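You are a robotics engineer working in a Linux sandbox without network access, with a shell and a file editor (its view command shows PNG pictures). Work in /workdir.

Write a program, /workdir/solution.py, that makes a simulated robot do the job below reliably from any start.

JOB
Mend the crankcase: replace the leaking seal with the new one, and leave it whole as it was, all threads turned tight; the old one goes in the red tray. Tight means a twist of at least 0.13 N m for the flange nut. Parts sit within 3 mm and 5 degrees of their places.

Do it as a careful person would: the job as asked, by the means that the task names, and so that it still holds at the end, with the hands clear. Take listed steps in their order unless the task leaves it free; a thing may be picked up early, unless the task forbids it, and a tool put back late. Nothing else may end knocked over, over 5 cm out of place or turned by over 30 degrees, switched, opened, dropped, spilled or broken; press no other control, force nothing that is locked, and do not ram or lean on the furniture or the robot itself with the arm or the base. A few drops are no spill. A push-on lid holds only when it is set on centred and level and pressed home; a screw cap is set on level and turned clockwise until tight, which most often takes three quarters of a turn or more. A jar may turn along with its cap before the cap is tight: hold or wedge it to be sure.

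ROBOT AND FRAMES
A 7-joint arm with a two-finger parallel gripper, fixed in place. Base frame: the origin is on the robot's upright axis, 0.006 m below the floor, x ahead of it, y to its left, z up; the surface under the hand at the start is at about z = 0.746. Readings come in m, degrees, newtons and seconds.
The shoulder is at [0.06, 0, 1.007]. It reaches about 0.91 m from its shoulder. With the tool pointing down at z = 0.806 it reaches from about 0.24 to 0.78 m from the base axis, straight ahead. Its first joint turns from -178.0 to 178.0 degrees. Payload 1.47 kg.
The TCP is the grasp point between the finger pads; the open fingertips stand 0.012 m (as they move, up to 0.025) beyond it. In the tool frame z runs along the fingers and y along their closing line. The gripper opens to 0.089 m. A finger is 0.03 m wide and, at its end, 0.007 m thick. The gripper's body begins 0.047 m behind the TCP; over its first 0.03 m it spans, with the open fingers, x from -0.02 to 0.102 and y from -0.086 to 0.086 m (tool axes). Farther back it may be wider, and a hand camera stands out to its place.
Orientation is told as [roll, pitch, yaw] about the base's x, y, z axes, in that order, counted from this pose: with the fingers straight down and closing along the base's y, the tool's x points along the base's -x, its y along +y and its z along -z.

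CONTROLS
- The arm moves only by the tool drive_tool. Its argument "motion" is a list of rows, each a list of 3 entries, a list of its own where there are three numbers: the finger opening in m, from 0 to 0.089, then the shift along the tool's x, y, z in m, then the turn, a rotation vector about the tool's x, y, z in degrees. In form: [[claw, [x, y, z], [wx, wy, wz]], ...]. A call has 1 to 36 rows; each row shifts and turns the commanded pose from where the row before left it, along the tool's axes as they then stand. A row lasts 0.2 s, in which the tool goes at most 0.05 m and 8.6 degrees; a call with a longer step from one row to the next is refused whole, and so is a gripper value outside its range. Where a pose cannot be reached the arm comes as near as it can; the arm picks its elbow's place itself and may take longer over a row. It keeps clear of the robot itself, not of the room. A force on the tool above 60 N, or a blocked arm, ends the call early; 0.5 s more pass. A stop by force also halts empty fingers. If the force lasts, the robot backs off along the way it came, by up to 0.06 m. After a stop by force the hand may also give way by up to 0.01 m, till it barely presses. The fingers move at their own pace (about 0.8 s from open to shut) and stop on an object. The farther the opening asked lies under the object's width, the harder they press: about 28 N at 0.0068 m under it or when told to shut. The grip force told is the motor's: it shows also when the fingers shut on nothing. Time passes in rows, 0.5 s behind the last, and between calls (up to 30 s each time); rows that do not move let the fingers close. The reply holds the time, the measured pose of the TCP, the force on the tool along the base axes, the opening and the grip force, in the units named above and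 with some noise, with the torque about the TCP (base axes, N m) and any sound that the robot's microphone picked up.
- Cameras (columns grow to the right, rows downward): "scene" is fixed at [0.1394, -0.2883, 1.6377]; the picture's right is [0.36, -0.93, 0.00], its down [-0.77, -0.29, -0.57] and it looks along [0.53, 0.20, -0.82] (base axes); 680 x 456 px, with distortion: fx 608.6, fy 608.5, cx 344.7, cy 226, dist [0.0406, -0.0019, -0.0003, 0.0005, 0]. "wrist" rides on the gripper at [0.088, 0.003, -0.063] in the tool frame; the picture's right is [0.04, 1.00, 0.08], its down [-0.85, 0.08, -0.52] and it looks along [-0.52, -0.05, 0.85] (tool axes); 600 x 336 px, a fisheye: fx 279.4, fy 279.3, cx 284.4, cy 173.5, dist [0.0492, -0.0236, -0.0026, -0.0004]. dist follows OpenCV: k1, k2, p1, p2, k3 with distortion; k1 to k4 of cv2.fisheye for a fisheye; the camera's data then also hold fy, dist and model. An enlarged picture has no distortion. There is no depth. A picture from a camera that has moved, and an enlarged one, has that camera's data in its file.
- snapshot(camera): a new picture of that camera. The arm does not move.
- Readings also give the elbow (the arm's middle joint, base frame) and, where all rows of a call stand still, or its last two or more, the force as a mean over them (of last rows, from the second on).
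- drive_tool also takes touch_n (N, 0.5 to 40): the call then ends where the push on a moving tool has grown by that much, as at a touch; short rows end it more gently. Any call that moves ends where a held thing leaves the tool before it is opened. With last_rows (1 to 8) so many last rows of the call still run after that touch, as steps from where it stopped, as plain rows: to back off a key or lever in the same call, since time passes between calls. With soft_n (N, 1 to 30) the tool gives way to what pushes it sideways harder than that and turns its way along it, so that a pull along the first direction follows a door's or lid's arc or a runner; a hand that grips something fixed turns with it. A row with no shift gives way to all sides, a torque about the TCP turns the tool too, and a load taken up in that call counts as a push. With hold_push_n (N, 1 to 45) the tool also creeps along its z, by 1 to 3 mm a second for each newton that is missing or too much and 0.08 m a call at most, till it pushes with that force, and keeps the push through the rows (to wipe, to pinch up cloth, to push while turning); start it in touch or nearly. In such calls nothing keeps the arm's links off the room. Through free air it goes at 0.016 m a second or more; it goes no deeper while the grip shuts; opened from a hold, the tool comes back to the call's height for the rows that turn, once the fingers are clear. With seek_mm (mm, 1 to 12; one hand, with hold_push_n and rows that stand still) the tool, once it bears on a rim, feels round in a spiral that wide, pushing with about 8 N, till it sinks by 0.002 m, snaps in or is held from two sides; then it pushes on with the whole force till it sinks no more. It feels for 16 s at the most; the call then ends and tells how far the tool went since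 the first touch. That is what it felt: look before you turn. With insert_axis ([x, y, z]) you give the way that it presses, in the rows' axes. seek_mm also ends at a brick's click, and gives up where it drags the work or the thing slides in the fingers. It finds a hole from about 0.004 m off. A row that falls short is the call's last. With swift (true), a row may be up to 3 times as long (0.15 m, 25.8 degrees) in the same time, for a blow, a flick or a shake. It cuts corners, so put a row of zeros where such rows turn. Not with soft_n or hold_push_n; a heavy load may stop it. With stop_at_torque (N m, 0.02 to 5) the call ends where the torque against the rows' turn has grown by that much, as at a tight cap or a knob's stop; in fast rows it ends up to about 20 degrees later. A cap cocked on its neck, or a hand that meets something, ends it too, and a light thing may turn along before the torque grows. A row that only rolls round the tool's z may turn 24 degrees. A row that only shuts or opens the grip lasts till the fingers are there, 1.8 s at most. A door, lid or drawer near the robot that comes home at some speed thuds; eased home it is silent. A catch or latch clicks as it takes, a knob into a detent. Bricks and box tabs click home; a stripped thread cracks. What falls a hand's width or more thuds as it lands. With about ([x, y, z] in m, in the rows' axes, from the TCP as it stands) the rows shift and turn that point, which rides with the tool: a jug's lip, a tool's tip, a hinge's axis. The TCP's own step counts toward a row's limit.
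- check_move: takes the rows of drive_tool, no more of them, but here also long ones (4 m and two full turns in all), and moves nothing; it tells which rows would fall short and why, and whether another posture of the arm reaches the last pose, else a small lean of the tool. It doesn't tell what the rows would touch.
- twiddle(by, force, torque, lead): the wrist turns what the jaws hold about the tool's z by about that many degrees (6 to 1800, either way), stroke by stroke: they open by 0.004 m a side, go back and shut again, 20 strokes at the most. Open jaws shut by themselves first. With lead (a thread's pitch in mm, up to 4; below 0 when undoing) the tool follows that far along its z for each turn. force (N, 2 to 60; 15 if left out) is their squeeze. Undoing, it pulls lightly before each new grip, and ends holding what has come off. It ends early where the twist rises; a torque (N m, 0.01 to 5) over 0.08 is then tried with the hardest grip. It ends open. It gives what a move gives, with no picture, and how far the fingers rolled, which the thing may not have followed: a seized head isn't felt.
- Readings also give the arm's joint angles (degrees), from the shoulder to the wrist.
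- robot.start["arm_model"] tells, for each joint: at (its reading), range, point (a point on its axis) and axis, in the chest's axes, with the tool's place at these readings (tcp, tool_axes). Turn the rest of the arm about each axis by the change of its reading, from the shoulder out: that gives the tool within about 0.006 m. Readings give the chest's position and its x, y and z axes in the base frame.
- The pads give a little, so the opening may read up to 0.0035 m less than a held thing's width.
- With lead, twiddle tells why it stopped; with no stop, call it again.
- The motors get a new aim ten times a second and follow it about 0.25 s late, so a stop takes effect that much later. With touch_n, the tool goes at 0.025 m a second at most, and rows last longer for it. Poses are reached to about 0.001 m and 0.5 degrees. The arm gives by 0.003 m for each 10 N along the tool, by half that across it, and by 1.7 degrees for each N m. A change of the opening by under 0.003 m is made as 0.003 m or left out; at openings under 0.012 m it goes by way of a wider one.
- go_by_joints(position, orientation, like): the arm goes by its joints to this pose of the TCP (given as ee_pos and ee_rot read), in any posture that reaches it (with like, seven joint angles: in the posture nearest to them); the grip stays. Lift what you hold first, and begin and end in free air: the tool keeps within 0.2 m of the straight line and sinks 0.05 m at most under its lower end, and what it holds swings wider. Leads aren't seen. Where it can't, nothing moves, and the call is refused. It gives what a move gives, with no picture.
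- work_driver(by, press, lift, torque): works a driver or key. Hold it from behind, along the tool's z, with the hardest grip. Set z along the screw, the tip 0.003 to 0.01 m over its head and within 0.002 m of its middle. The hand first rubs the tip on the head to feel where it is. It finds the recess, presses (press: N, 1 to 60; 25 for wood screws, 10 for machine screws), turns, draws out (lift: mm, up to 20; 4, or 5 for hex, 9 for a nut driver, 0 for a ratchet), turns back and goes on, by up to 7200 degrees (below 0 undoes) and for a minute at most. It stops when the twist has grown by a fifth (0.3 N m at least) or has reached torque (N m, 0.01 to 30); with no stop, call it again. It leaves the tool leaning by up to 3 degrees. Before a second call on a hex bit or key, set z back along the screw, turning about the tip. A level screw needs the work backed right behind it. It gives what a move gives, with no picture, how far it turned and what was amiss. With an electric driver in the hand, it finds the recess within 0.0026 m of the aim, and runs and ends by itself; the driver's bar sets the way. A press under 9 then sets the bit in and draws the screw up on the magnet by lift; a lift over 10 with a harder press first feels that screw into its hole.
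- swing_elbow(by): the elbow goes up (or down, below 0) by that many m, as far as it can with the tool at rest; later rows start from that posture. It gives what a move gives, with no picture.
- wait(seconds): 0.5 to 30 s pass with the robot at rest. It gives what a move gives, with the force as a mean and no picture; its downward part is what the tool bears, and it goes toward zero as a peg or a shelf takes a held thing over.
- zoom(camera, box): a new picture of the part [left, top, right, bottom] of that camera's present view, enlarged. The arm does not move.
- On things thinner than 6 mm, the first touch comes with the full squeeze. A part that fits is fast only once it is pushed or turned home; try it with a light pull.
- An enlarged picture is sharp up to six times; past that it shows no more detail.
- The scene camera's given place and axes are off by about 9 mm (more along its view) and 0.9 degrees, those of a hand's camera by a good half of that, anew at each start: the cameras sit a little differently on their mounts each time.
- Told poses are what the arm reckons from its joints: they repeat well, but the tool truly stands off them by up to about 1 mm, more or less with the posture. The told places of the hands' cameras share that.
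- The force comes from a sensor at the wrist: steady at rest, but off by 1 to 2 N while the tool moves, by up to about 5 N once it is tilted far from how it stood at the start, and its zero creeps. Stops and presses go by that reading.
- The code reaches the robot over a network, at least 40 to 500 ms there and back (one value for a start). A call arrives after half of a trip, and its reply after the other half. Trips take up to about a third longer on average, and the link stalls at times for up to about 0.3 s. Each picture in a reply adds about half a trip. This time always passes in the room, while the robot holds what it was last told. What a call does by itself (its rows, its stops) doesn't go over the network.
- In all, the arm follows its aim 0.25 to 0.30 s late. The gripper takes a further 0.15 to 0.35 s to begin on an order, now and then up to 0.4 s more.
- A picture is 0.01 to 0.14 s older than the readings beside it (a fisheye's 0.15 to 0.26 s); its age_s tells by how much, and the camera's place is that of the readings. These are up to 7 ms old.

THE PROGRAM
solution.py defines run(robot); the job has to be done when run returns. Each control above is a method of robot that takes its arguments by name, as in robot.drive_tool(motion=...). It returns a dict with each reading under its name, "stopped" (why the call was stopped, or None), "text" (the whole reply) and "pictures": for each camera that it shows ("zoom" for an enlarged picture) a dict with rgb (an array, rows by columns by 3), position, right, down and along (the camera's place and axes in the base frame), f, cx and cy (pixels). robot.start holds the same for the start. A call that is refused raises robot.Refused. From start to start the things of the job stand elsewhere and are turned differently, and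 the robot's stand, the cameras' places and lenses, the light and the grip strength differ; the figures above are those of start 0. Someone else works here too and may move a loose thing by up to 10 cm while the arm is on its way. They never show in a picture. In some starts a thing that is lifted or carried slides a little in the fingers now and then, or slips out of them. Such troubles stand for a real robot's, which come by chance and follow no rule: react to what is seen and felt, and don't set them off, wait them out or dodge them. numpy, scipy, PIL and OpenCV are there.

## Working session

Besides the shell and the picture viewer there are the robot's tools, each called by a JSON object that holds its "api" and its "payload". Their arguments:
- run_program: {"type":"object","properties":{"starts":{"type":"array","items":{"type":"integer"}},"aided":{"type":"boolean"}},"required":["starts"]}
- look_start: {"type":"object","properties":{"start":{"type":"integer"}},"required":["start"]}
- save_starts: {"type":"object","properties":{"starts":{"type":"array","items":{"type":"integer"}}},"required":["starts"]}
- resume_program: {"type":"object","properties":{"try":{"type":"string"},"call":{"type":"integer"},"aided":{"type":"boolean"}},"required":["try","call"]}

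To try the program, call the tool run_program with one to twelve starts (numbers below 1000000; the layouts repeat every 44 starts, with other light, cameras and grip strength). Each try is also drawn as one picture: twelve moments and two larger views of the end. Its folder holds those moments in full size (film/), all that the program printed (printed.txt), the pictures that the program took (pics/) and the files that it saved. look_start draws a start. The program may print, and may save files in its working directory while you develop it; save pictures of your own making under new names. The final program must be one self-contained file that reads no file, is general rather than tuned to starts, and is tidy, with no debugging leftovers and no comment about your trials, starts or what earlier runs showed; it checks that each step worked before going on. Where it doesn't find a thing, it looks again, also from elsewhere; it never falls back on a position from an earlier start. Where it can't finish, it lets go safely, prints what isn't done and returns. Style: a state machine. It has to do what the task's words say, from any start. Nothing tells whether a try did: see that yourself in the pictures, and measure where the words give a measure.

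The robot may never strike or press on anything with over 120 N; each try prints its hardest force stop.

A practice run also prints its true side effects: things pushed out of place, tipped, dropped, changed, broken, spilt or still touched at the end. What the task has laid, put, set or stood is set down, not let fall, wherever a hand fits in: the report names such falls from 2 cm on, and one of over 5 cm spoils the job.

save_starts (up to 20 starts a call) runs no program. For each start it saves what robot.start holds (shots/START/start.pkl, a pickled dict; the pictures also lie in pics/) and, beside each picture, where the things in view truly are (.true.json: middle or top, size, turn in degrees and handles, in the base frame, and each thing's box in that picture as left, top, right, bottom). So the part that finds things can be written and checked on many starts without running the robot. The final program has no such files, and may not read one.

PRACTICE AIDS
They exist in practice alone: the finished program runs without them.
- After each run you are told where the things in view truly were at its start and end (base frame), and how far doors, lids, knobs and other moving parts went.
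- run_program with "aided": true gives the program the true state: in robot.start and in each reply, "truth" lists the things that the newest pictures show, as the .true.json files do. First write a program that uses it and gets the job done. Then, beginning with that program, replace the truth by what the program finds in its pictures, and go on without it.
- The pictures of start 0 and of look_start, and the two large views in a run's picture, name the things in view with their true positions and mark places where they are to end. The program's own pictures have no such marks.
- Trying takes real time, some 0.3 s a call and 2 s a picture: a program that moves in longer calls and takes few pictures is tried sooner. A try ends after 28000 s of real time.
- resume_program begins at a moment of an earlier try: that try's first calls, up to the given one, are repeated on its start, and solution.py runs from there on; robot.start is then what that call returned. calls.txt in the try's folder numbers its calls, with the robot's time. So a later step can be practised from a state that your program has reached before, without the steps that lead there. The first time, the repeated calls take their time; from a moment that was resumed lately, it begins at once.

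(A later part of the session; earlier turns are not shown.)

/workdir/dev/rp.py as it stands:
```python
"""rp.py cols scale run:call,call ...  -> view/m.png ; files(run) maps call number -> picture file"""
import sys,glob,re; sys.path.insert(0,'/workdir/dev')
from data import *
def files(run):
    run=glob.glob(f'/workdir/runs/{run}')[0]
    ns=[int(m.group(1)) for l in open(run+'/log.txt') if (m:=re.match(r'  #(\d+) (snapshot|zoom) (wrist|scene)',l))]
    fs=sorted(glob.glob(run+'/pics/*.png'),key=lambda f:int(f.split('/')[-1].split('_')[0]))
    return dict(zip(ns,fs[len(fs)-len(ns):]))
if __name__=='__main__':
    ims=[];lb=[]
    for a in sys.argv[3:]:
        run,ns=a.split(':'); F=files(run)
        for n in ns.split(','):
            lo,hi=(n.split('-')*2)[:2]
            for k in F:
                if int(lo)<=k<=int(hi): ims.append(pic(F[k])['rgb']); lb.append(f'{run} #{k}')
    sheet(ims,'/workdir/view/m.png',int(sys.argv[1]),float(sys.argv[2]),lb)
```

{"api": "run_program", "payload": {"starts": [1,8,0,20], "aided": true}}

```text
start 1: the program ran to its end; ended at 663 s after 177 calls; force stops 0; side effects: none; picture: runs/019_start1/film.png
truly, at the start (base frame, m): splash shield middle [0.566, -0.18, 0.812], turned -101.0 degrees; three-legged pump middle [0.587, -0.184, 0.857], turned -101.0 degrees; steel spacer middle [0.651, -0.196, 0.82], turned -101.0 degrees; steel spacer middle [0.537, -0.098, 0.82], turned -101.0 degrees; steel spacer middle [0.509, -0.246, 0.82], turned -101.0 degrees; new seal middle [0.714, -0.316, 0.741], turned -168.0 degrees; flange nut middle [0.651, -0.196, 0.829], turned -101.0 degrees; flange nut middle [0.537, -0.098, 0.829], turned -101.0 degrees; flange nut middle [0.509, -0.246, 0.829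], turned -101.0 degrees; red tray top [0.681, 0.024, 0.739], turned -97.0 degrees; peg board middle [0.499, 0.055, 0.742], turned -124.0 degrees
truly, at the end (base frame, m): splash shield middle [0.566, -0.18, 0.812], turned -101.0 degrees; three-legged pump middle [0.587, -0.184, 0.857], turned -101.0 degrees; steel spacer middle [0.487, -0.389, 0.738], turned -105.0 degrees; steel spacer middle [0.617, 0.15, 0.738], turned -106.0 degrees; steel spacer middle [0.38, -0.361, 0.738], turned -89.0 degrees; new seal middle [0.714, -0.316, 0.741], turned -168.0 degrees; flange nut middle [0.548, -0.383, 0.74], turned 152.0 degrees; flange nut middle [0.395, -0.03, 0.74], turned 148.0 degrees; flange nut middle [0.441, -0.344, 0.74], turned 180.0 degrees; red tray top [0.681, 0.024, 0.739], turned -97.0 degrees; peg board middle [0.499, 0.055, 0.742], turned -124.0 degrees; red tray middle [0.681, 0.024, 0.745], turned -97.0 degrees; engine flywheel middle [0.774, -0.484, 0.755], turned -138.0 degrees
trouble 173 SEARCH the pump was not found
trouble 177 SEARCH the pump was not found

start 8: the program ran to its end; ended at 722 s after 180 calls; force stops 0; side effects: none; picture: runs/019_start8/film.png
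truly, at the start (base frame, m): splash shield middle [0.576, 0.07, 0.83], turned -79.0 degrees; three-legged pump middle [0.598, 0.074, 0.877], turned -79.0 degrees; steel spacer middle [0.666, 0.088, 0.838], turned -79.0 degrees; steel spacer middle [0.515, 0.139, 0.838], turned -79.0 degrees; steel spacer middle [0.546, -0.017, 0.838], turned -79.0 degrees; new seal middle [0.744, 0.136, 0.754], turned -92.0 degrees; flange nut middle [0.666, 0.088, 0.848], turned -79.0 degrees; flange nut middle [0.515, 0.139, 0.848], turned -79.0 degrees; flange nut middle [0.546, -0.017, 0.848], turned -79.0 degrees; red tray top [0.604, 0.303, 0.752], turned -78.0 degrees; peg board middle [0.424, 0.307, 0.755], turned -50.0 degrees; red tray middle [0.604, 0.303, 0.759], turned -78.0 degrees
truly, at the end (base frame, m): splash shield middle [0.576, 0.07, 0.83], turned -79.0 degrees; three-legged pump middle [0.598, 0.074, 0.877], turned -79.0 degrees; steel spacer middle [0.599, -0.142, 0.751], turned -90.0 degrees; steel spacer middle [0.503, 0.405, 0.751], turned -91.0 degrees; steel spacer middle [0.453, -0.104, 0.751], turned -74.0 degrees; new seal middle [0.744, 0.136, 0.754], turned -92.0 degrees; flange nut middle [0.658, -0.126, 0.753], turned -59.0 degrees; flange nut middle [0.389, 0.17, 0.753], turned -60.0 degrees; flange nut middle [0.51, -0.132, 0.753], turned -29.0 degrees; red tray top [0.604, 0.303, 0.752], turned -78.0 degrees; red tray middle [0.604, 0.303, 0.759], turned -78.0 degrees; peg board middle [0.424, 0.307, 0.755], turned -50.0 degrees; engine flywheel middle [0.865, -0.165, 0.771], turned -32.0 degrees
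trouble 176 SEARCH the pump was not found
trouble 180 SEARCH the pump was not found

start 0: the program ran to its end; ended at 46 s after 23 calls; force stops 0; side effects: none; picture: runs/019_start0/film.png
truly, at the start (base frame, m): splash shield middle [0.62, -0.192, 0.824], turned -102.0 degrees; three-legged pump middle [0.641, -0.196, 0.87], turned -102.0 degrees; steel spacer middle [0.706, -0.21, 0.833], turned -102.0 degrees; steel spacer middle [0.593, -0.108, 0.833], turned -102.0 degrees; steel spacer middle [0.561, -0.257, 0.833], turned -102.0 degrees; new seal middle [0.4, -0.059, 0.752], turned 88.0 degrees; flange nut middle [0.706, -0.21, 0.842], turned -102.0 degrees; flange nut middle [0.592, -0.108, 0.842], turned -102.0 degrees; flange nut middle [0.561, -0.257, 0.842], turned -102.0 degrees; red tray top [0.74, 0.039, 0.75], turned -105.0 degrees; peg board middle [0.592, 0.075, 0.753], turned -89.0 degrees
truly, at the end (base frame, m): splash shield middle [0.62, -0.192, 0.824], turned -102.0 degrees; three-legged pump middle [0.641, -0.196, 0.87], turned -102.0 degrees; steel spacer middle [0.706, -0.21, 0.833], turned -102.0 degrees; steel spacer middle [0.593, -0.108, 0.833], turned -102.0 degrees; steel spacer middle [0.561, -0.257, 0.833], turned -102.0 degrees; new seal middle [0.4, -0.059, 0.752], turned 88.0 degrees; flange nut middle [0.706, -0.21, 0.842], turned -102.0 degrees; flange nut middle [0.592, -0.108, 0.842], turned -102.0 degrees; flange nut middle [0.561, -0.257, 0.842], turned -102.0 degrees; red tray top [0.74, 0.039, 0.75], turned -105.0 degrees; red tray middle [0.74, 0.039, 0.757], turned -105.0 degrees; peg board middle [0.592, 0.075, 0.753], turned -89.0 degrees; leaflet middle [0.91, 0.03,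 0.874], turned -105.0 degrees
trouble 8 MEASURE the pump's label was not seen
trouble 23 MEASURE the pump's label was not seen

start 20: the program ran to its end; ended at 566 s after 117 calls; force stops 0; side effects: none; picture: runs/019_start20/film.png
truly, at the start (base frame, m): splash shield middle [0.612, -0.21, 0.82], turned -97.0 degrees; three-legged pump middle [0.634, -0.213, 0.868], turned -97.0 degrees; steel spacer middle [0.703, -0.222, 0.829], turned -97.0 degrees; steel spacer middle [0.576, -0.126, 0.829], turned -97.0 degrees; steel spacer middle [0.556, -0.284, 0.829], turned -97.0 degrees; new seal middle [0.646, -0.444, 0.745], turned 124.0 degrees; flange nut middle [0.703, -0.222, 0.838], turned -97.0 degrees; flange nut middle [0.576, -0.126, 0.838], turned -97.0 degrees; flange nut middle [0.556, -0.284, 0.838], turned -97.0 degrees; red tray top [0.721, 0.022, 0.742], turned -103.0 degrees; peg board middle [0.566, 0.023, 0.745], turned -105.0 degrees
truly, at the end (base frame, m): three-legged pump middle [0.634, -0.213, 0.868], turned -97.0 degrees; steel spacer middle [0.576, -0.126, 0.829], turned -97.0 degrees; steel spacer middle [0.556, -0.284, 0.829], turned -97.0 degrees; new seal middle [0.646, -0.444, 0.745], turned 124.0 degrees; flange nut middle [0.53, -0.404, 0.743], turned -74.0 degrees; flange nut middle [0.4, -0.217, 0.743], turned -87.0 degrees; flange nut middle [0.471, -0.368, 0.743], turned -58.0 degrees; peg board middle [0.566, 0.023, 0.745], turned -105.0 degrees; engine flywheel middle [0.868, -0.508, 0.758], turned -135.0 degrees
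trouble 113 PARK the arm did not get there (stopped in row 13: the held thing left the tool; the 
trouble 117 SEARCH the nut was not found
```

```bash
cd /workdir; grep -h "BA \|mount\|survey" runs/019_*/log.txt | cut -c1-330; echo; sed -n '/call 108 /,$p' runs/019_start20/log.txt | cut -c1-250; tail -22 runs/019_start20/log.txt | cut -c1-230; grep -h "held\|match pump" runs/019_start{1,8}/log.txt | cut -c1-170; grep -A3 -h "'touch': 3.5" runs/019_start{1,8,20}/log.txt | grep touch | cut -c1-140;  python3 dev/rp.py 4 0.75 019_start0:6,8,21,23 019_start1:173 019_start8:176 019_start20:117
```

```text
    BA [3.54, 0.79, -5.75, 0.14, 0.1, -0.03, 1.54, -0.05, 0.0, 0.02] res [0.11, 0.1, 0.11, 0.1, 0.11] sd [1.22, 0.99, 0.54, 0.29, 0.38, 0.19, 0.11, 0.12, 2.0, 4.0]
    BA [2.69, 1.17, -6.02, 0.24, 0.35, 0.02, 1.44, -0.04, 0.14, -1.71] res [0.09, 0.08, 0.11, 0.24, 0.08, 0.08, 0.15, 0.25, 0.37, 0.05, 0.14] sd [1.08, 0.71, 0.42, 0.2, 0.33, 0.18, 0.07, 0.07, 0.11, 0.14]
  mount [2.69, 1.17, -6.02] [0.24, 0.35, 0.02] case [565.4, -180.2, 733.8] -10.93 scale 0.9829
  survey [([148.0, 145.0, 0.0], -8), ([78.0, 223.0, 0.0], 94), ([164.0, -105.0, 0.0], 11)]
    BA [0.97, 4.48, -0.73, -0.24, 0.11, 0.1, 1.03, -2.57, 0.0, 0.01] res [0.22, 0.27, 0.12, 0.12, 0.22] sd [1.11, 0.91, 0.53, 0.29, 0.39, 0.2, 0.12, 0.12, 2.0, 4.0]
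    BA [0.32, 4.72, -1.35, -0.16, 0.41, 0.12, 1.1, -2.58, -0.07, 4.23] res [0.31, 0.38, 0.01, 0.06, 0.13, 0.19, 0.22, 0.11, 0.11, 0.28, 0.28] sd [1.07, 0.77, 0.46, 0.24, 0.37, 0.2, 0.07, 0.07, 0.09, 0.12]
  mount [0.32, 4.72, -1.35] [-0.16, 0.41, 0.12] case [611.6, -210.3, 738.4] -7.27 scale 1.0423
  survey [([143.0, 194.0, 0.0], -12), ([83.0, 246.0, 0.0], 84), ([65.0, -226.0, 0.0], 7)]
    BA [-3.11, 7.24, 1.17, -0.01, -0.07, 0.11, -2.31, -6.66, -0.0, -0.01] res [0.07, 0.05, 0.08, 0.08, 0.05] sd [1.01, 0.84, 0.53, 0.28, 0.39, 0.21, 0.12, 0.12, 2.0, 4.0]
    BA [-3.31, 7.54, 1.09, 0.07, -0.02, 0.16, -2.42, -6.72, 0.04, 4.17] res [0.07, 0.02, 0.27, 0.15, 0.07, 0.3, 0.07, 0.16, 0.17, 0.1, 0.25] sd [0.98, 0.76, 0.48, 0.24, 0.37, 0.2, 0.07, 0.07, 0.08, 0.11]
  mount [-3.31, 7.54, 1.09] [0.07, -0.02, 0.16] case [575.4, 68.8, 747.5] 11.1 scale 1.0417
  survey [([159.0, 163.0, 0.0], -8), ([76.0, 225.0, 0.0], 0), ([170.0, 29.0, 0.0], -11)]

  #105 t487 drive 36  [556.2, -283.9, 864.6] [0.0, -0.1, 83.1] F [1.6, 0.4, -0.9] T -0.01 w 12.9 20.9 j [2.0, -1.0, 68.0]  
  #106 t501 drive 36  [556.4, -284.2, 865.3] [0.1, 0.0, 82.9] F [-0.2, 0.1, -0.5] T 0.0 w 12.9 20.6 j [0.0, -0.0, 68.0]  
  #107 t514 drive 36  [556.3, -284.2, 866.4] [0.0, 0.0, 82.9] F [-0.5, 0.2, -0.3] T 0.0 w 12.9 20.6 j [1.0, -1.0, 68.0]  
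  #108 t527 drive 36  [556.2, -283.9, 866.9] [-0.1, 0.1, 83.1] F [1.9, 0.0, -0.6] T 0.0 w 13.2 20.7 j [-0.0, 0.0, 67.0]  
  #109 t541 drive 36  [556.4, -284.3, 868.0] [0.1, 0.0, 82.9] F [-0.7, 0.5, 1.3] T 0.02 w 13.2 20.6 j [1.0, -1.0, 68.0]  
  #110 t554 drive 36  [556.1, -284.1, 868.3] [0.1, 0.1, 82.9] F [0.1, 0.2, -0.5] T 0.02 w 12.9 20.4 j [-0.0, -0.0, 67.0]  
  #111 t556 drive 3 {'touch': 5} [555.9, -284.1, 873.3] [0.1, 0.1, 82.7] F [-1.0, 0.2, -0.6] T 0.01 w 12.9 20.5 j [-0.0, -0.0, 68.0]  
STATE LIFT nut PARK call 111 t 555.6 real 504
  #112 t556 drive 1 {'touch': 12} [555.9, -284.2, 876.8] [0.1, 0.1, 82.7] F [-0.4, 0.4, -0.7] T 0.01 w 12.9 20.6 j [-0.0, -0.0, 68.0]  
STATE PARK nut PARK call 112 t 556.4 real 505
  #113 t560 drive 15  [475.5, -371.8, 779.5] [0.1, -0.3, 92.4] F [-0.5, 0.4, -0.6] T 0.01 w 4.8 0.0 j [-1.0, 1.0, 45.0] STOP stopped in row 13: the held thing left the tool; the commanded pose is now the measured one HEARD thud
TROUBLE the arm did not get there (stopped in row 13: the held thing left the tool; the commanded pose is now the measured one)
STATE RECOVER nut PARK call 113 t 559.6 real 508
  #114 t561 drive 1  [475.6, -371.9, 779.6] [0.1, -0.3, 92.4] F [-0.5, 0.3, -0.7] T 0.01 w 22.1 0.1 j [-1.0, 1.0, 45.0]  
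  #115 t562 drive 4  [475.6, -372.1, 812.9] [0.1, -0.3, 92.4] F [-0.3, 0.5, -0.5] T 0.01 w 22.1 0.1 j [-1.0, 1.0, 45.0]  
STATE LOCATE nut PARK call 115 t 562.2 real 510
  #116 t566 drive 17  [475.4, -371.6, 812.1] [0.0, -0.1, 150.0] F [-0.5, 0.6, -0.6] T 0.02 w 22.1 0.0 j [8.0, -5.0, -8.0]  
  #117 zoom wrist
    match nut score 0.4 guess [475.7, -371.4, 752.0] -> None true [471.0, -368.0] foot 0.738 tilt 0 yaw -58.0 (1.0s)
STATE SEARCH nut PARK call 117 t 566.3 real 514
TROUBLE the nut was not found
STATE RECOVER nut PARK call 117 t 566.3 real 514
    held nut score 0.94 d ([-2.36, -0.07, 2.54], [0.0, -0.5, -7.0]) [543.0, -383.4, 741.5] true [545.0, -383.0] foot 0.744 tilt 0 yaw 159.0 (0.1s)
    held nut score 0.93 d ([-0.21, 0.01, 0.22], [-0.0, 0.1, -1.2]) [545.3, -383.0, 743.5] true [548.0, -383.0] foot 0.747 tilt 0 yaw 152.0 (0.1s)
    held nut score 0.91 d ([-2.14, -0.04, 1.83], [-0.4, -0.2, 7.7]) [395.4, -33.7, 741.0] true [395.0, -32.0] foot 0.744 tilt 0 yaw 155.0 (0.1s)
    held nut score 0.91 d ([-0.34, -0.06, 0.38], [-0.1, -0.0, 1.1]) [395.0, -32.0, 743.5] true [395.0, -30.0] foot 0.746 tilt 0 yaw 148.0 (0.1s)
    held nut score 0.95 d ([-1.78, 0.02, 1.73], [-0.1, -0.0, 4.6]) [440.1, -339.7, 741.8] true [440.0, -342.0] foot 0.745 tilt 0 yaw 175.0 (0.1s)
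    held nut score 0.95 d ([-0.04, -0.02, 0.05], [0.0, 0.0, 0.3]) [440.5, -341.9, 744.1] true [441.0, -344.0] foot 0.747 tilt 0 yaw 179.0 (0.1s)
    held spacer score 0.83 d ([-2.14, -0.07, 2.03], [-0.0, -2.0, 0.0]) [482.3, -387.7, 741.5] true [484.0, -388.0] foot 0.744 tilt 0 yaw -105.0 (0.1s)
    held spacer score 0.83 d ([0.01, -0.07, 0.02], [-0.5, 0.1, -0.0]) [485.2, -388.4, 743.8] true [487.0, -389.0] foot 0.746 tilt 2 yaw -105.0 (0.1s)
    held spacer score 0.7 d ([-1.99, -0.07, 2.05], [0.4, -1.8, 0.0]) [618.0, 145.6, 742.3] true [618.0, 148.0] foot 0.745 tilt 0 yaw -105.0 (0.1s)
    held spacer score 0.68 d ([-0.27, -0.02, 0.29], [0.2, -0.2, 0.0]) [617.4, 147.1, 743.5] true [617.0, 149.0] foot 0.746 tilt 2 yaw -105.0 (0.1s)
    held spacer score 0.72 d ([-1.8, -0.03, 1.81], [-0.0, -1.1, 0.0]) [380.3, -357.2, 741.2] true [380.0, -359.0] foot 0.743 tilt 0 yaw -90.0 (0.1s)
    held spacer score 0.71 d ([-0.16, -0.01, 0.16], [0.0, -0.1, 0.0]) [380.1, -358.9, 743.2] true [380.0, -360.0] foot 0.746 tilt 1 yaw -90.0 (0.1s)
    match pump score 0.52 guess [565.4, -180.2, 805.6] -> None true [587.0, -184.0] foot 0.806 tilt 0 yaw -101.0 (0.4s)
    match pump score 0.53 guess [565.4, -180.2, 805.6] -> None true [587.0, -184.0] foot 0.806 tilt 0 yaw -101.0 (0.4s)
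    held nut score 0.96 d ([-1.52, -0.2, 0.08], [-0.1, -0.3, 0.1]) [655.0, -129.3, 757.5] true [656.0, -127.0] foot 0.758 tilt 0 yaw -59.0 (0.2s)
    held nut score 0.96 d ([-0.01, -0.02, -0.02], [-0.1, -0.0, -0.1]) [656.6, -127.9, 757.5] true [658.0, -126.0] foot 0.758 tilt 0 yaw -59.0 (0.1s)
    held nut score 0.93 d ([-1.02, 0.05, -0.42], [1.0, 0.1, -4.1]) [392.3, 172.0, 758.4] true [391.0, 173.0] foot 0.759 tilt 1 yaw -54.0 (0.1s)
    held nut score 0.93 d ([-0.15, 0.01, 0.15], [0.1, -0.1, -0.2]) [392.3, 172.0, 757.6] true [392.0, 173.0] foot 0.759 tilt 0 yaw -59.0 (0.1s)
    held nut score 0.97 d ([-1.55, -0.13, 0.47], [0.2, -0.5, -5.8]) [507.9, -129.6, 757.1] true [509.0, -130.0] foot 0.758 tilt 0 yaw -39.0 (0.1s)
    held nut score 0.97 d ([-0.08, -0.01, 0.09], [-0.0, 0.1, -0.2]) [509.1, -131.8, 757.2] true [511.0, -132.0] foot 0.758 tilt 1 yaw -29.0 (0.1s)
    held spacer score 0.81 d ([-1.48, -0.13, 1.18], [-0.0, -1.4, 0.0]) [594.7, -142.8, 755.9] true [597.0, -142.0] foot 0.757 tilt 0 yaw -90.0 (0.1s)
    held spacer score 0.79 d ([-0.31, -0.04, 0.21], [-0.3, -0.2, -0.0]) [595.8, -143.4, 757.0] true [598.0, -142.0] foot 0.758 tilt 2 yaw -90.0 (0.1s)
    held spacer score 0.8 d ([-1.58, -0.04, 1.32], [0.2, -1.6, 0.0]) [503.9, 401.0, 755.7] true [503.0, 403.0] foot 0.756 tilt 0 yaw -91.0 (0.1s)
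    held spacer score 0.78 d ([-0.21, 0.03, 0.16], [0.4, -0.1, 0.0]) [503.6, 402.4, 757.5] true [503.0, 404.0] foot 0.758 tilt 1 yaw -91.0 (0.1s)
    held spacer score 0.79 d ([-1.41, -0.01, 1.17], [0.1, -1.4, -0.0]) [452.7, -102.5, 756.3] true [453.0, -103.0] foot 0.757 tilt 0 yaw -75.0 (0.1s)
    held spacer score 0.77 d ([-0.55, 0.03, 0.46], [0.5, -0.3, 0.0]) [452.5, -103.0, 757.0] true [453.0, -104.0] foot 0.758 tilt 1 yaw -75.0 (0.1s)
    match pump score 0.52 guess [575.4, 68.8, 823.6] -> None true [598.0, 74.0] foot 0.823 tilt 0 yaw -79.0 (0.4s)
    match pump score 0.51 guess [575.4, 68.8, 823.6] -> None true [598.0, 74.0] foot 0.823 tilt 0 yaw -79.0 (0.4s)
  #62 t259 drive 12 {'touch': 3.5} [548.0, -383.9, 761.2] [-0.2, 0.3, -177.0] F [0.5, -0.1, 0.2] T 0.0 w 12.4 23.4 j [-5.0, 5.0, -44.0] STOP
  #90 t403 drive 11 {'touch': 3.5} [394.2, -30.2, 761.2] [-0.4, 0.1, -61.6] F [0.2, -0.3, 1.2] T 0.0 w 12.4 23.1 j [12.0, -1.0, -122.0] STOP
  #117 t549 drive 12 {'touch': 3.5} [440.6, -343.9, 761.3] [0.0, 0.2, 89.4] F [0.2, 0.1, 0.6] T 0.01 w 12.4 22.3 j [16.0, -13.0, 57.0] STOP 
  #133 t579 drive 12 {'touch': 3.5} [486.2, -388.6, 760.7] [-0.1, 1.9, 164.8] F [0.1, 0.2, 0.4] T 0.0 w 18.7 22.2 j [27.0, -24.0, -12.0] STO
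  #150 t611 drive 11 {'touch': 3.5} [617.0, 149.2, 759.9] [0.2, 1.4, -75.3] F [0.2, 0.0, 0.0] T 0.01 w 18.4 22.1 j [41.0, -36.0, -68.0] STOP
  #167 t645 drive 11 {'touch': 3.5} [380.0, -360.3, 760.1] [-0.2, 0.9, 59.9] F [-0.1, 0.2, 0.5] T 0.01 w 18.4 22.5 j [-3.0, 1.0, 72.0] STOP 
  #62 t272 drive 11 {'touch': 3.5} [658.0, -127.0, 774.6] [0.0, 0.2, -148.7] F [0.0, -0.1, 0.4] T 0.0 w 12.7 21.1 j [-7.0, 6.0, -47.0] STOP 
  #90 t431 drive 12 {'touch': 3.5} [391.5, 172.5, 774.4] [1.0, 0.4, -29.6] F [-0.5, 0.0, 0.5] T 0.0 w 13.3 21.0 j [12.0, -0.0, -123.0] STOP 
  #120 t594 drive 11 {'touch': 3.5} [509.7, -132.5, 774.6] [-0.1, 0.7, 121.0] F [0.2, -0.1, 0.7] T 0.01 w 12.7 21.0 j [9.0, -6.0, 47.0] STOP
  #136 t627 drive 11 {'touch': 3.5} [597.9, -143.5, 773.7] [0.0, 1.2, 179.8] F [0.2, 0.0, 0.6] T 0.01 w 20.0 21.2 j [15.0, -12.0, -7.0] STOP
  #153 t663 drive 12 {'touch': 3.5} [503.3, 404.3, 774.5] [0.1, 1.2, -59.9] F [-0.4, -0.1, 1.0] T 0.02 w 19.6 27.8 j [31.0, -27.0, -62.0] ST
  #170 t701 drive 11 {'touch': 3.5} [452.6, -104.4, 774.4] [-0.1, 1.3, 74.6] F [-0.4, -0.5, 0.7] T 0.02 w 19.6 27.7 j [-12.0, 2.0, 90.0] STO
  #62 t262 drive 12 {'touch': 3.5} [530.6, -405.1, 765.9] [-0.1, 0.0, -164.4] F [0.0, 0.2, 0.2] T 0.01 w 13.2 21.1 j [0.0, 0.0, -56.0] STOP 
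  #90 t413 drive 11 {'touch': 3.5} [400.3, -216.1, 765.3] [0.2, -0.1, -56.8] F [-0.2, 0.4, 0.2] T 0.02 w 13.2 20.6 j [8.0, -3.0, -153.0] STO
```

View /workdir/view/m.png

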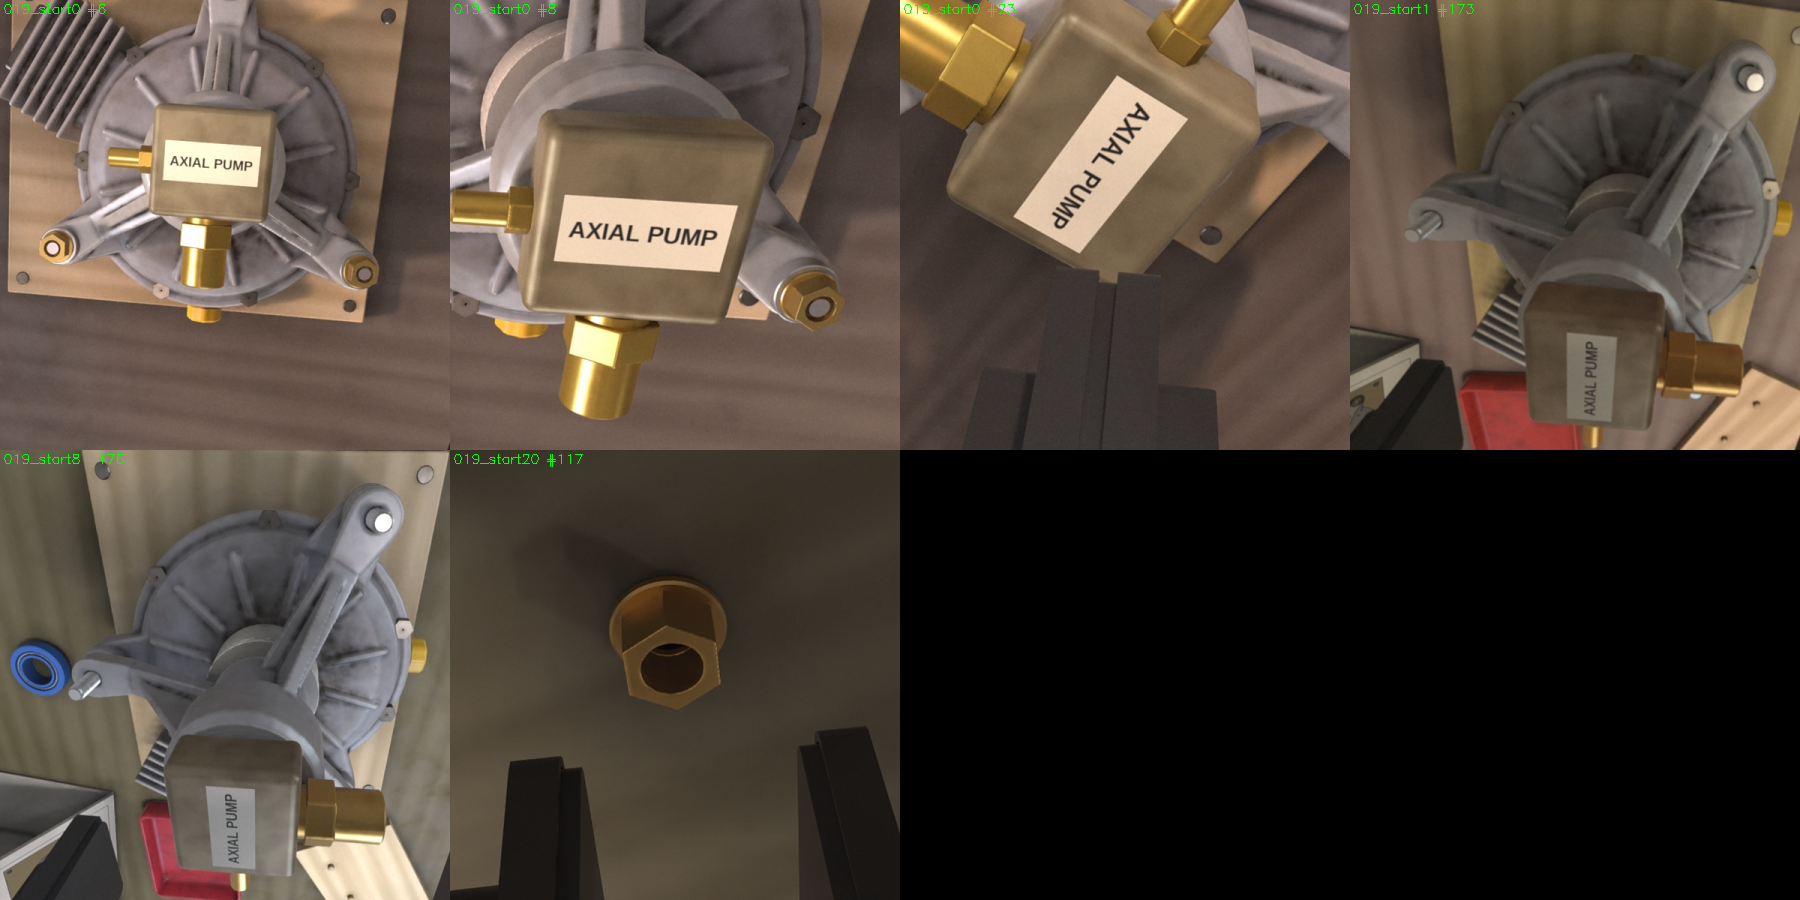

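```bash
cd /workdir && ls && ls src dev runs && wc -l src/*.py && cat src/00_head.py src/10_geometry.py src/20_sizes.py
```

```text
dev
pics
runs
shots
solution.py
src
start0
view
dev:
build.py
cal1.py
data.py
dims.py
ed.py
layout.py
lib0.py
lib1.py
mont.py
off.py
ortho.py
regress.py
rp.py
survey.py
survey.txt
t_spot.py
wrap.py

runs:
002_start1
005_start10
006_start0
007_start1
008_start1
008_start2
008_start3
009_start1
009_start8
010_start1
011_start1
011_start8
012_start1
013_start1
014_start1
015_start1
016_start1
017_start1
017_start8
018_start1
018_start8
019_start0
019_start1
019_start20
019_start8

src:
00_head.py
10_geometry.py
20_sizes.py
30_view.py
35_models.py
40_spot.py
50_arm.py
60_bench.py
65_match.py
80_repair.py
   10 src/00_head.py
   83 src/10_geometry.py
   68 src/20_sizes.py
  210 src/30_view.py
   76 src/35_models.py
   89 src/40_spot.py
  166 src/50_arm.py
  135 src/60_bench.py
   40 src/65_match.py
  479 src/80_repair.py
 1356 total
"""Replace the crankcase's leaking seal and build the crankcase up again."""
from dataclasses import dataclass
from enum import Enum, auto

import cv2
import numpy as np
from scipy import ndimage
from scipy.optimize import least_squares
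from scipy.spatial.transform import Rotation

# ---------------------------------------------------------------- geometry

MM = 0.001
UP = np.array([0.0, 0.0, 1.0])
FINGERS_DOWN = np.diag([-1.0, 1.0, -1.0])


def wrap(angle, period=360.0):
    return (angle + period / 2) % period - period / 2


def heading(angle):
    return np.array([np.cos(np.radians(angle)), np.sin(np.radians(angle)), 0.0])


def bearing(vector):
    return float(np.degrees(np.arctan2(vector[1], vector[0])))


def flat_distance(a, b):
    return float(np.hypot(a[0] - b[0], a[1] - b[1]))


def at_height(point, z):
    return np.array([point[0], point[1], z])


def turn(vector):
    """Rotation matrix of a rotation vector in degrees."""
    return Rotation.from_rotvec(vector, degrees=True).as_matrix()


def turn_vector(matrix):
    return Rotation.from_matrix(matrix).as_rotvec(degrees=True)


def hand_axes(side, lean=0.0):
    """Tool axes with the camera toward the bearing `side` and the fingers leaning that way."""
    return turn(heading(side - 90) * lean) @ turn(UP * (side + 180)) @ FINGERS_DOWN


class Pose:
    """A place `p` and axes `R`."""

    def __init__(self, p, R=None):
        self.p = np.array(p, float)
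        self.R = np.eye(3) if R is None else R

    def __matmul__(self, other):
        return Pose(self.p + self.R @ other.p, self.R @ other.R)

    def inverse(self):
        return Pose(-self.R.T @ self.p, self.R.T)

    def outer(self, points):
        return np.asarray(points) @ self.R.T + self.p

    def inner(self, points):
        return (np.asarray(points) - self.p) @ self.R

    def shifted(self, shift):
        return Pose(self.p + shift, self.R)

    def at(self, z):
        return Pose(at_height(self.p, z), self.R)

    def nudged(self, step, axes=np.eye(3)):
        """Shifted by step[:3] (mm) and turned on the spot by step[3:] (degrees), in `axes`."""
        return Pose(self.p + axes @ step[:3] * MM, turn(axes @ step[3:]) @ self.R)

    @property
    def yaw(self):
        return bearing(self.R[:, 0])

    @property
    def tilt(self):
        return float(np.degrees(np.arccos(np.clip(self.R[2, 2], -1, 1))))


def upright(point, yaw=0.0):
    return Pose(point, turn(UP * yaw))


# ---------------------------------------------------------------- the hand's shape and reach

WIDEST = 0.089
SHOULDER_OUT, SHOULDER_HEIGHT, ARM_LENGTH = 0.06, 1.007, 0.635
HAND_LENGTH, WRIST_OFFSET, WRIST_RANGE = 0.2467, 0.076, 160


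def tip_reach(width):
    """How far the fingertips stand beyond the TCP at this opening."""
    return float(np.interp(width / MM, [0, 12, 20, 35, 50, 70, 89],
                           [23.4, 24.2, 24.4, 23.7, 21.9, 17.7, 11.5])) * MM


def finger_boxes(width):
    """Boxes in the tool frame round both fingers and their links."""
    tip, half = tip_reach(width), width / 2
    for side in (-1, 1):
        for depth, thickness, front, back in ((16, 8, -0.5, 42), (11, 16, 7, 42), (17, 50, 36, 90)):
            near, far = sorted([side * (half + 0.3 * MM), side * (half + thickness * MM)])
            yield (np.array([-depth * MM, near, tip - back * MM]),
                   np.array([depth * MM, far, tip - front * MM]))


def hand_points(width):
    """Points in the tool frame on the fingers, links, palm and camera, and on its line of sight."""
    tip, half = tip_reach(width) / MM, width / MM / 2
    knuckle = 60 + 0.6 * half
    sections = [(15, half, tip), (15, half + 7, tip), (10, half + 13, tip - 10), (12, half + 17, tip - 36),
                (16, (half + 17 + knuckle) / 2, -30), (16, knuckle, -48), (22, 30, -47), (22, 10, -47),
                (35, 50, -100), (75, 25, -130), (45, 45, -220)]
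    points = [(x, side * y, z) for depth, y, z in sections for side in (-1, 1) for x in np.linspace(-depth, depth, 5)]
    points += [(x, y, z) for x, z in ((70, -55), (88, -47), (104, -47), (112, -80)) for y in (-20, 0, 24)]
    points += [(88 * part, 0, tip - (63 + tip) * part) for part in (0.3, 0.5, 0.7)]
    return np.array(points) * MM


def wrist_angles(tool):
    """The tool's lean as a rotation vector, and the camera's bearing within half a turn of outward."""
    axis = np.cross(-UP, tool.R[:, 2])
    lean = axis / (np.linalg.norm(axis) + 1e-12) * np.degrees(np.arctan2(np.linalg.norm(axis), -tool.R[2, 2]))
    outward = bearing(tool.p)
    return lean, outward + wrap(bearing(turn(-lean) @ tool.R[:, 0]) - outward)


def blend(start, goal, fraction):
    """A tool pose on the straight way; the wrist turns the way round that keeps it off its stop."""
    (lean, side), (last_lean, last_side) = wrist_angles(start), wrist_angles(goal)
    return Pose(start.p + fraction * (goal.p - start.p),
                turn(lean + fraction * (last_lean - lean)) @ hand_axes(side + fraction * (last_side - side)))


def way(start, goal, step, eased=True):
    """Tool poses from start to goal, one for each row of a move."""
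    (lean, side), (last_lean, last_side) = wrist_angles(start), wrist_angles(goal)
    angle = np.linalg.norm(last_lean - lean) + abs(last_side - side)
    count = max(np.linalg.norm(goal.p - start.p) / step, angle / 8) * (1.5 if eased else 1)
    fractions = np.linspace(0, 1, int(count) + 2)[1:]
    return [blend(start, goal, f * f * (3 - 2 * f) if eased else f) for f in fractions]


def in_reach(tool):
    wrist = tool.p - HAND_LENGTH * tool.R[:, 2]
    span = wrist - heading(bearing(wrist)) * SHOULDER_OUT - UP * SHOULDER_HEIGHT
    along = span @ tool.R[:, 2]
    length = np.hypot(np.sqrt(span @ span - along ** 2) - WRIST_OFFSET, along)
    return 0.17 < length < ARM_LENGTH and abs(wrist_angles(tool)[1] - bearing(tool.p)) < WRIST_RANGE
```

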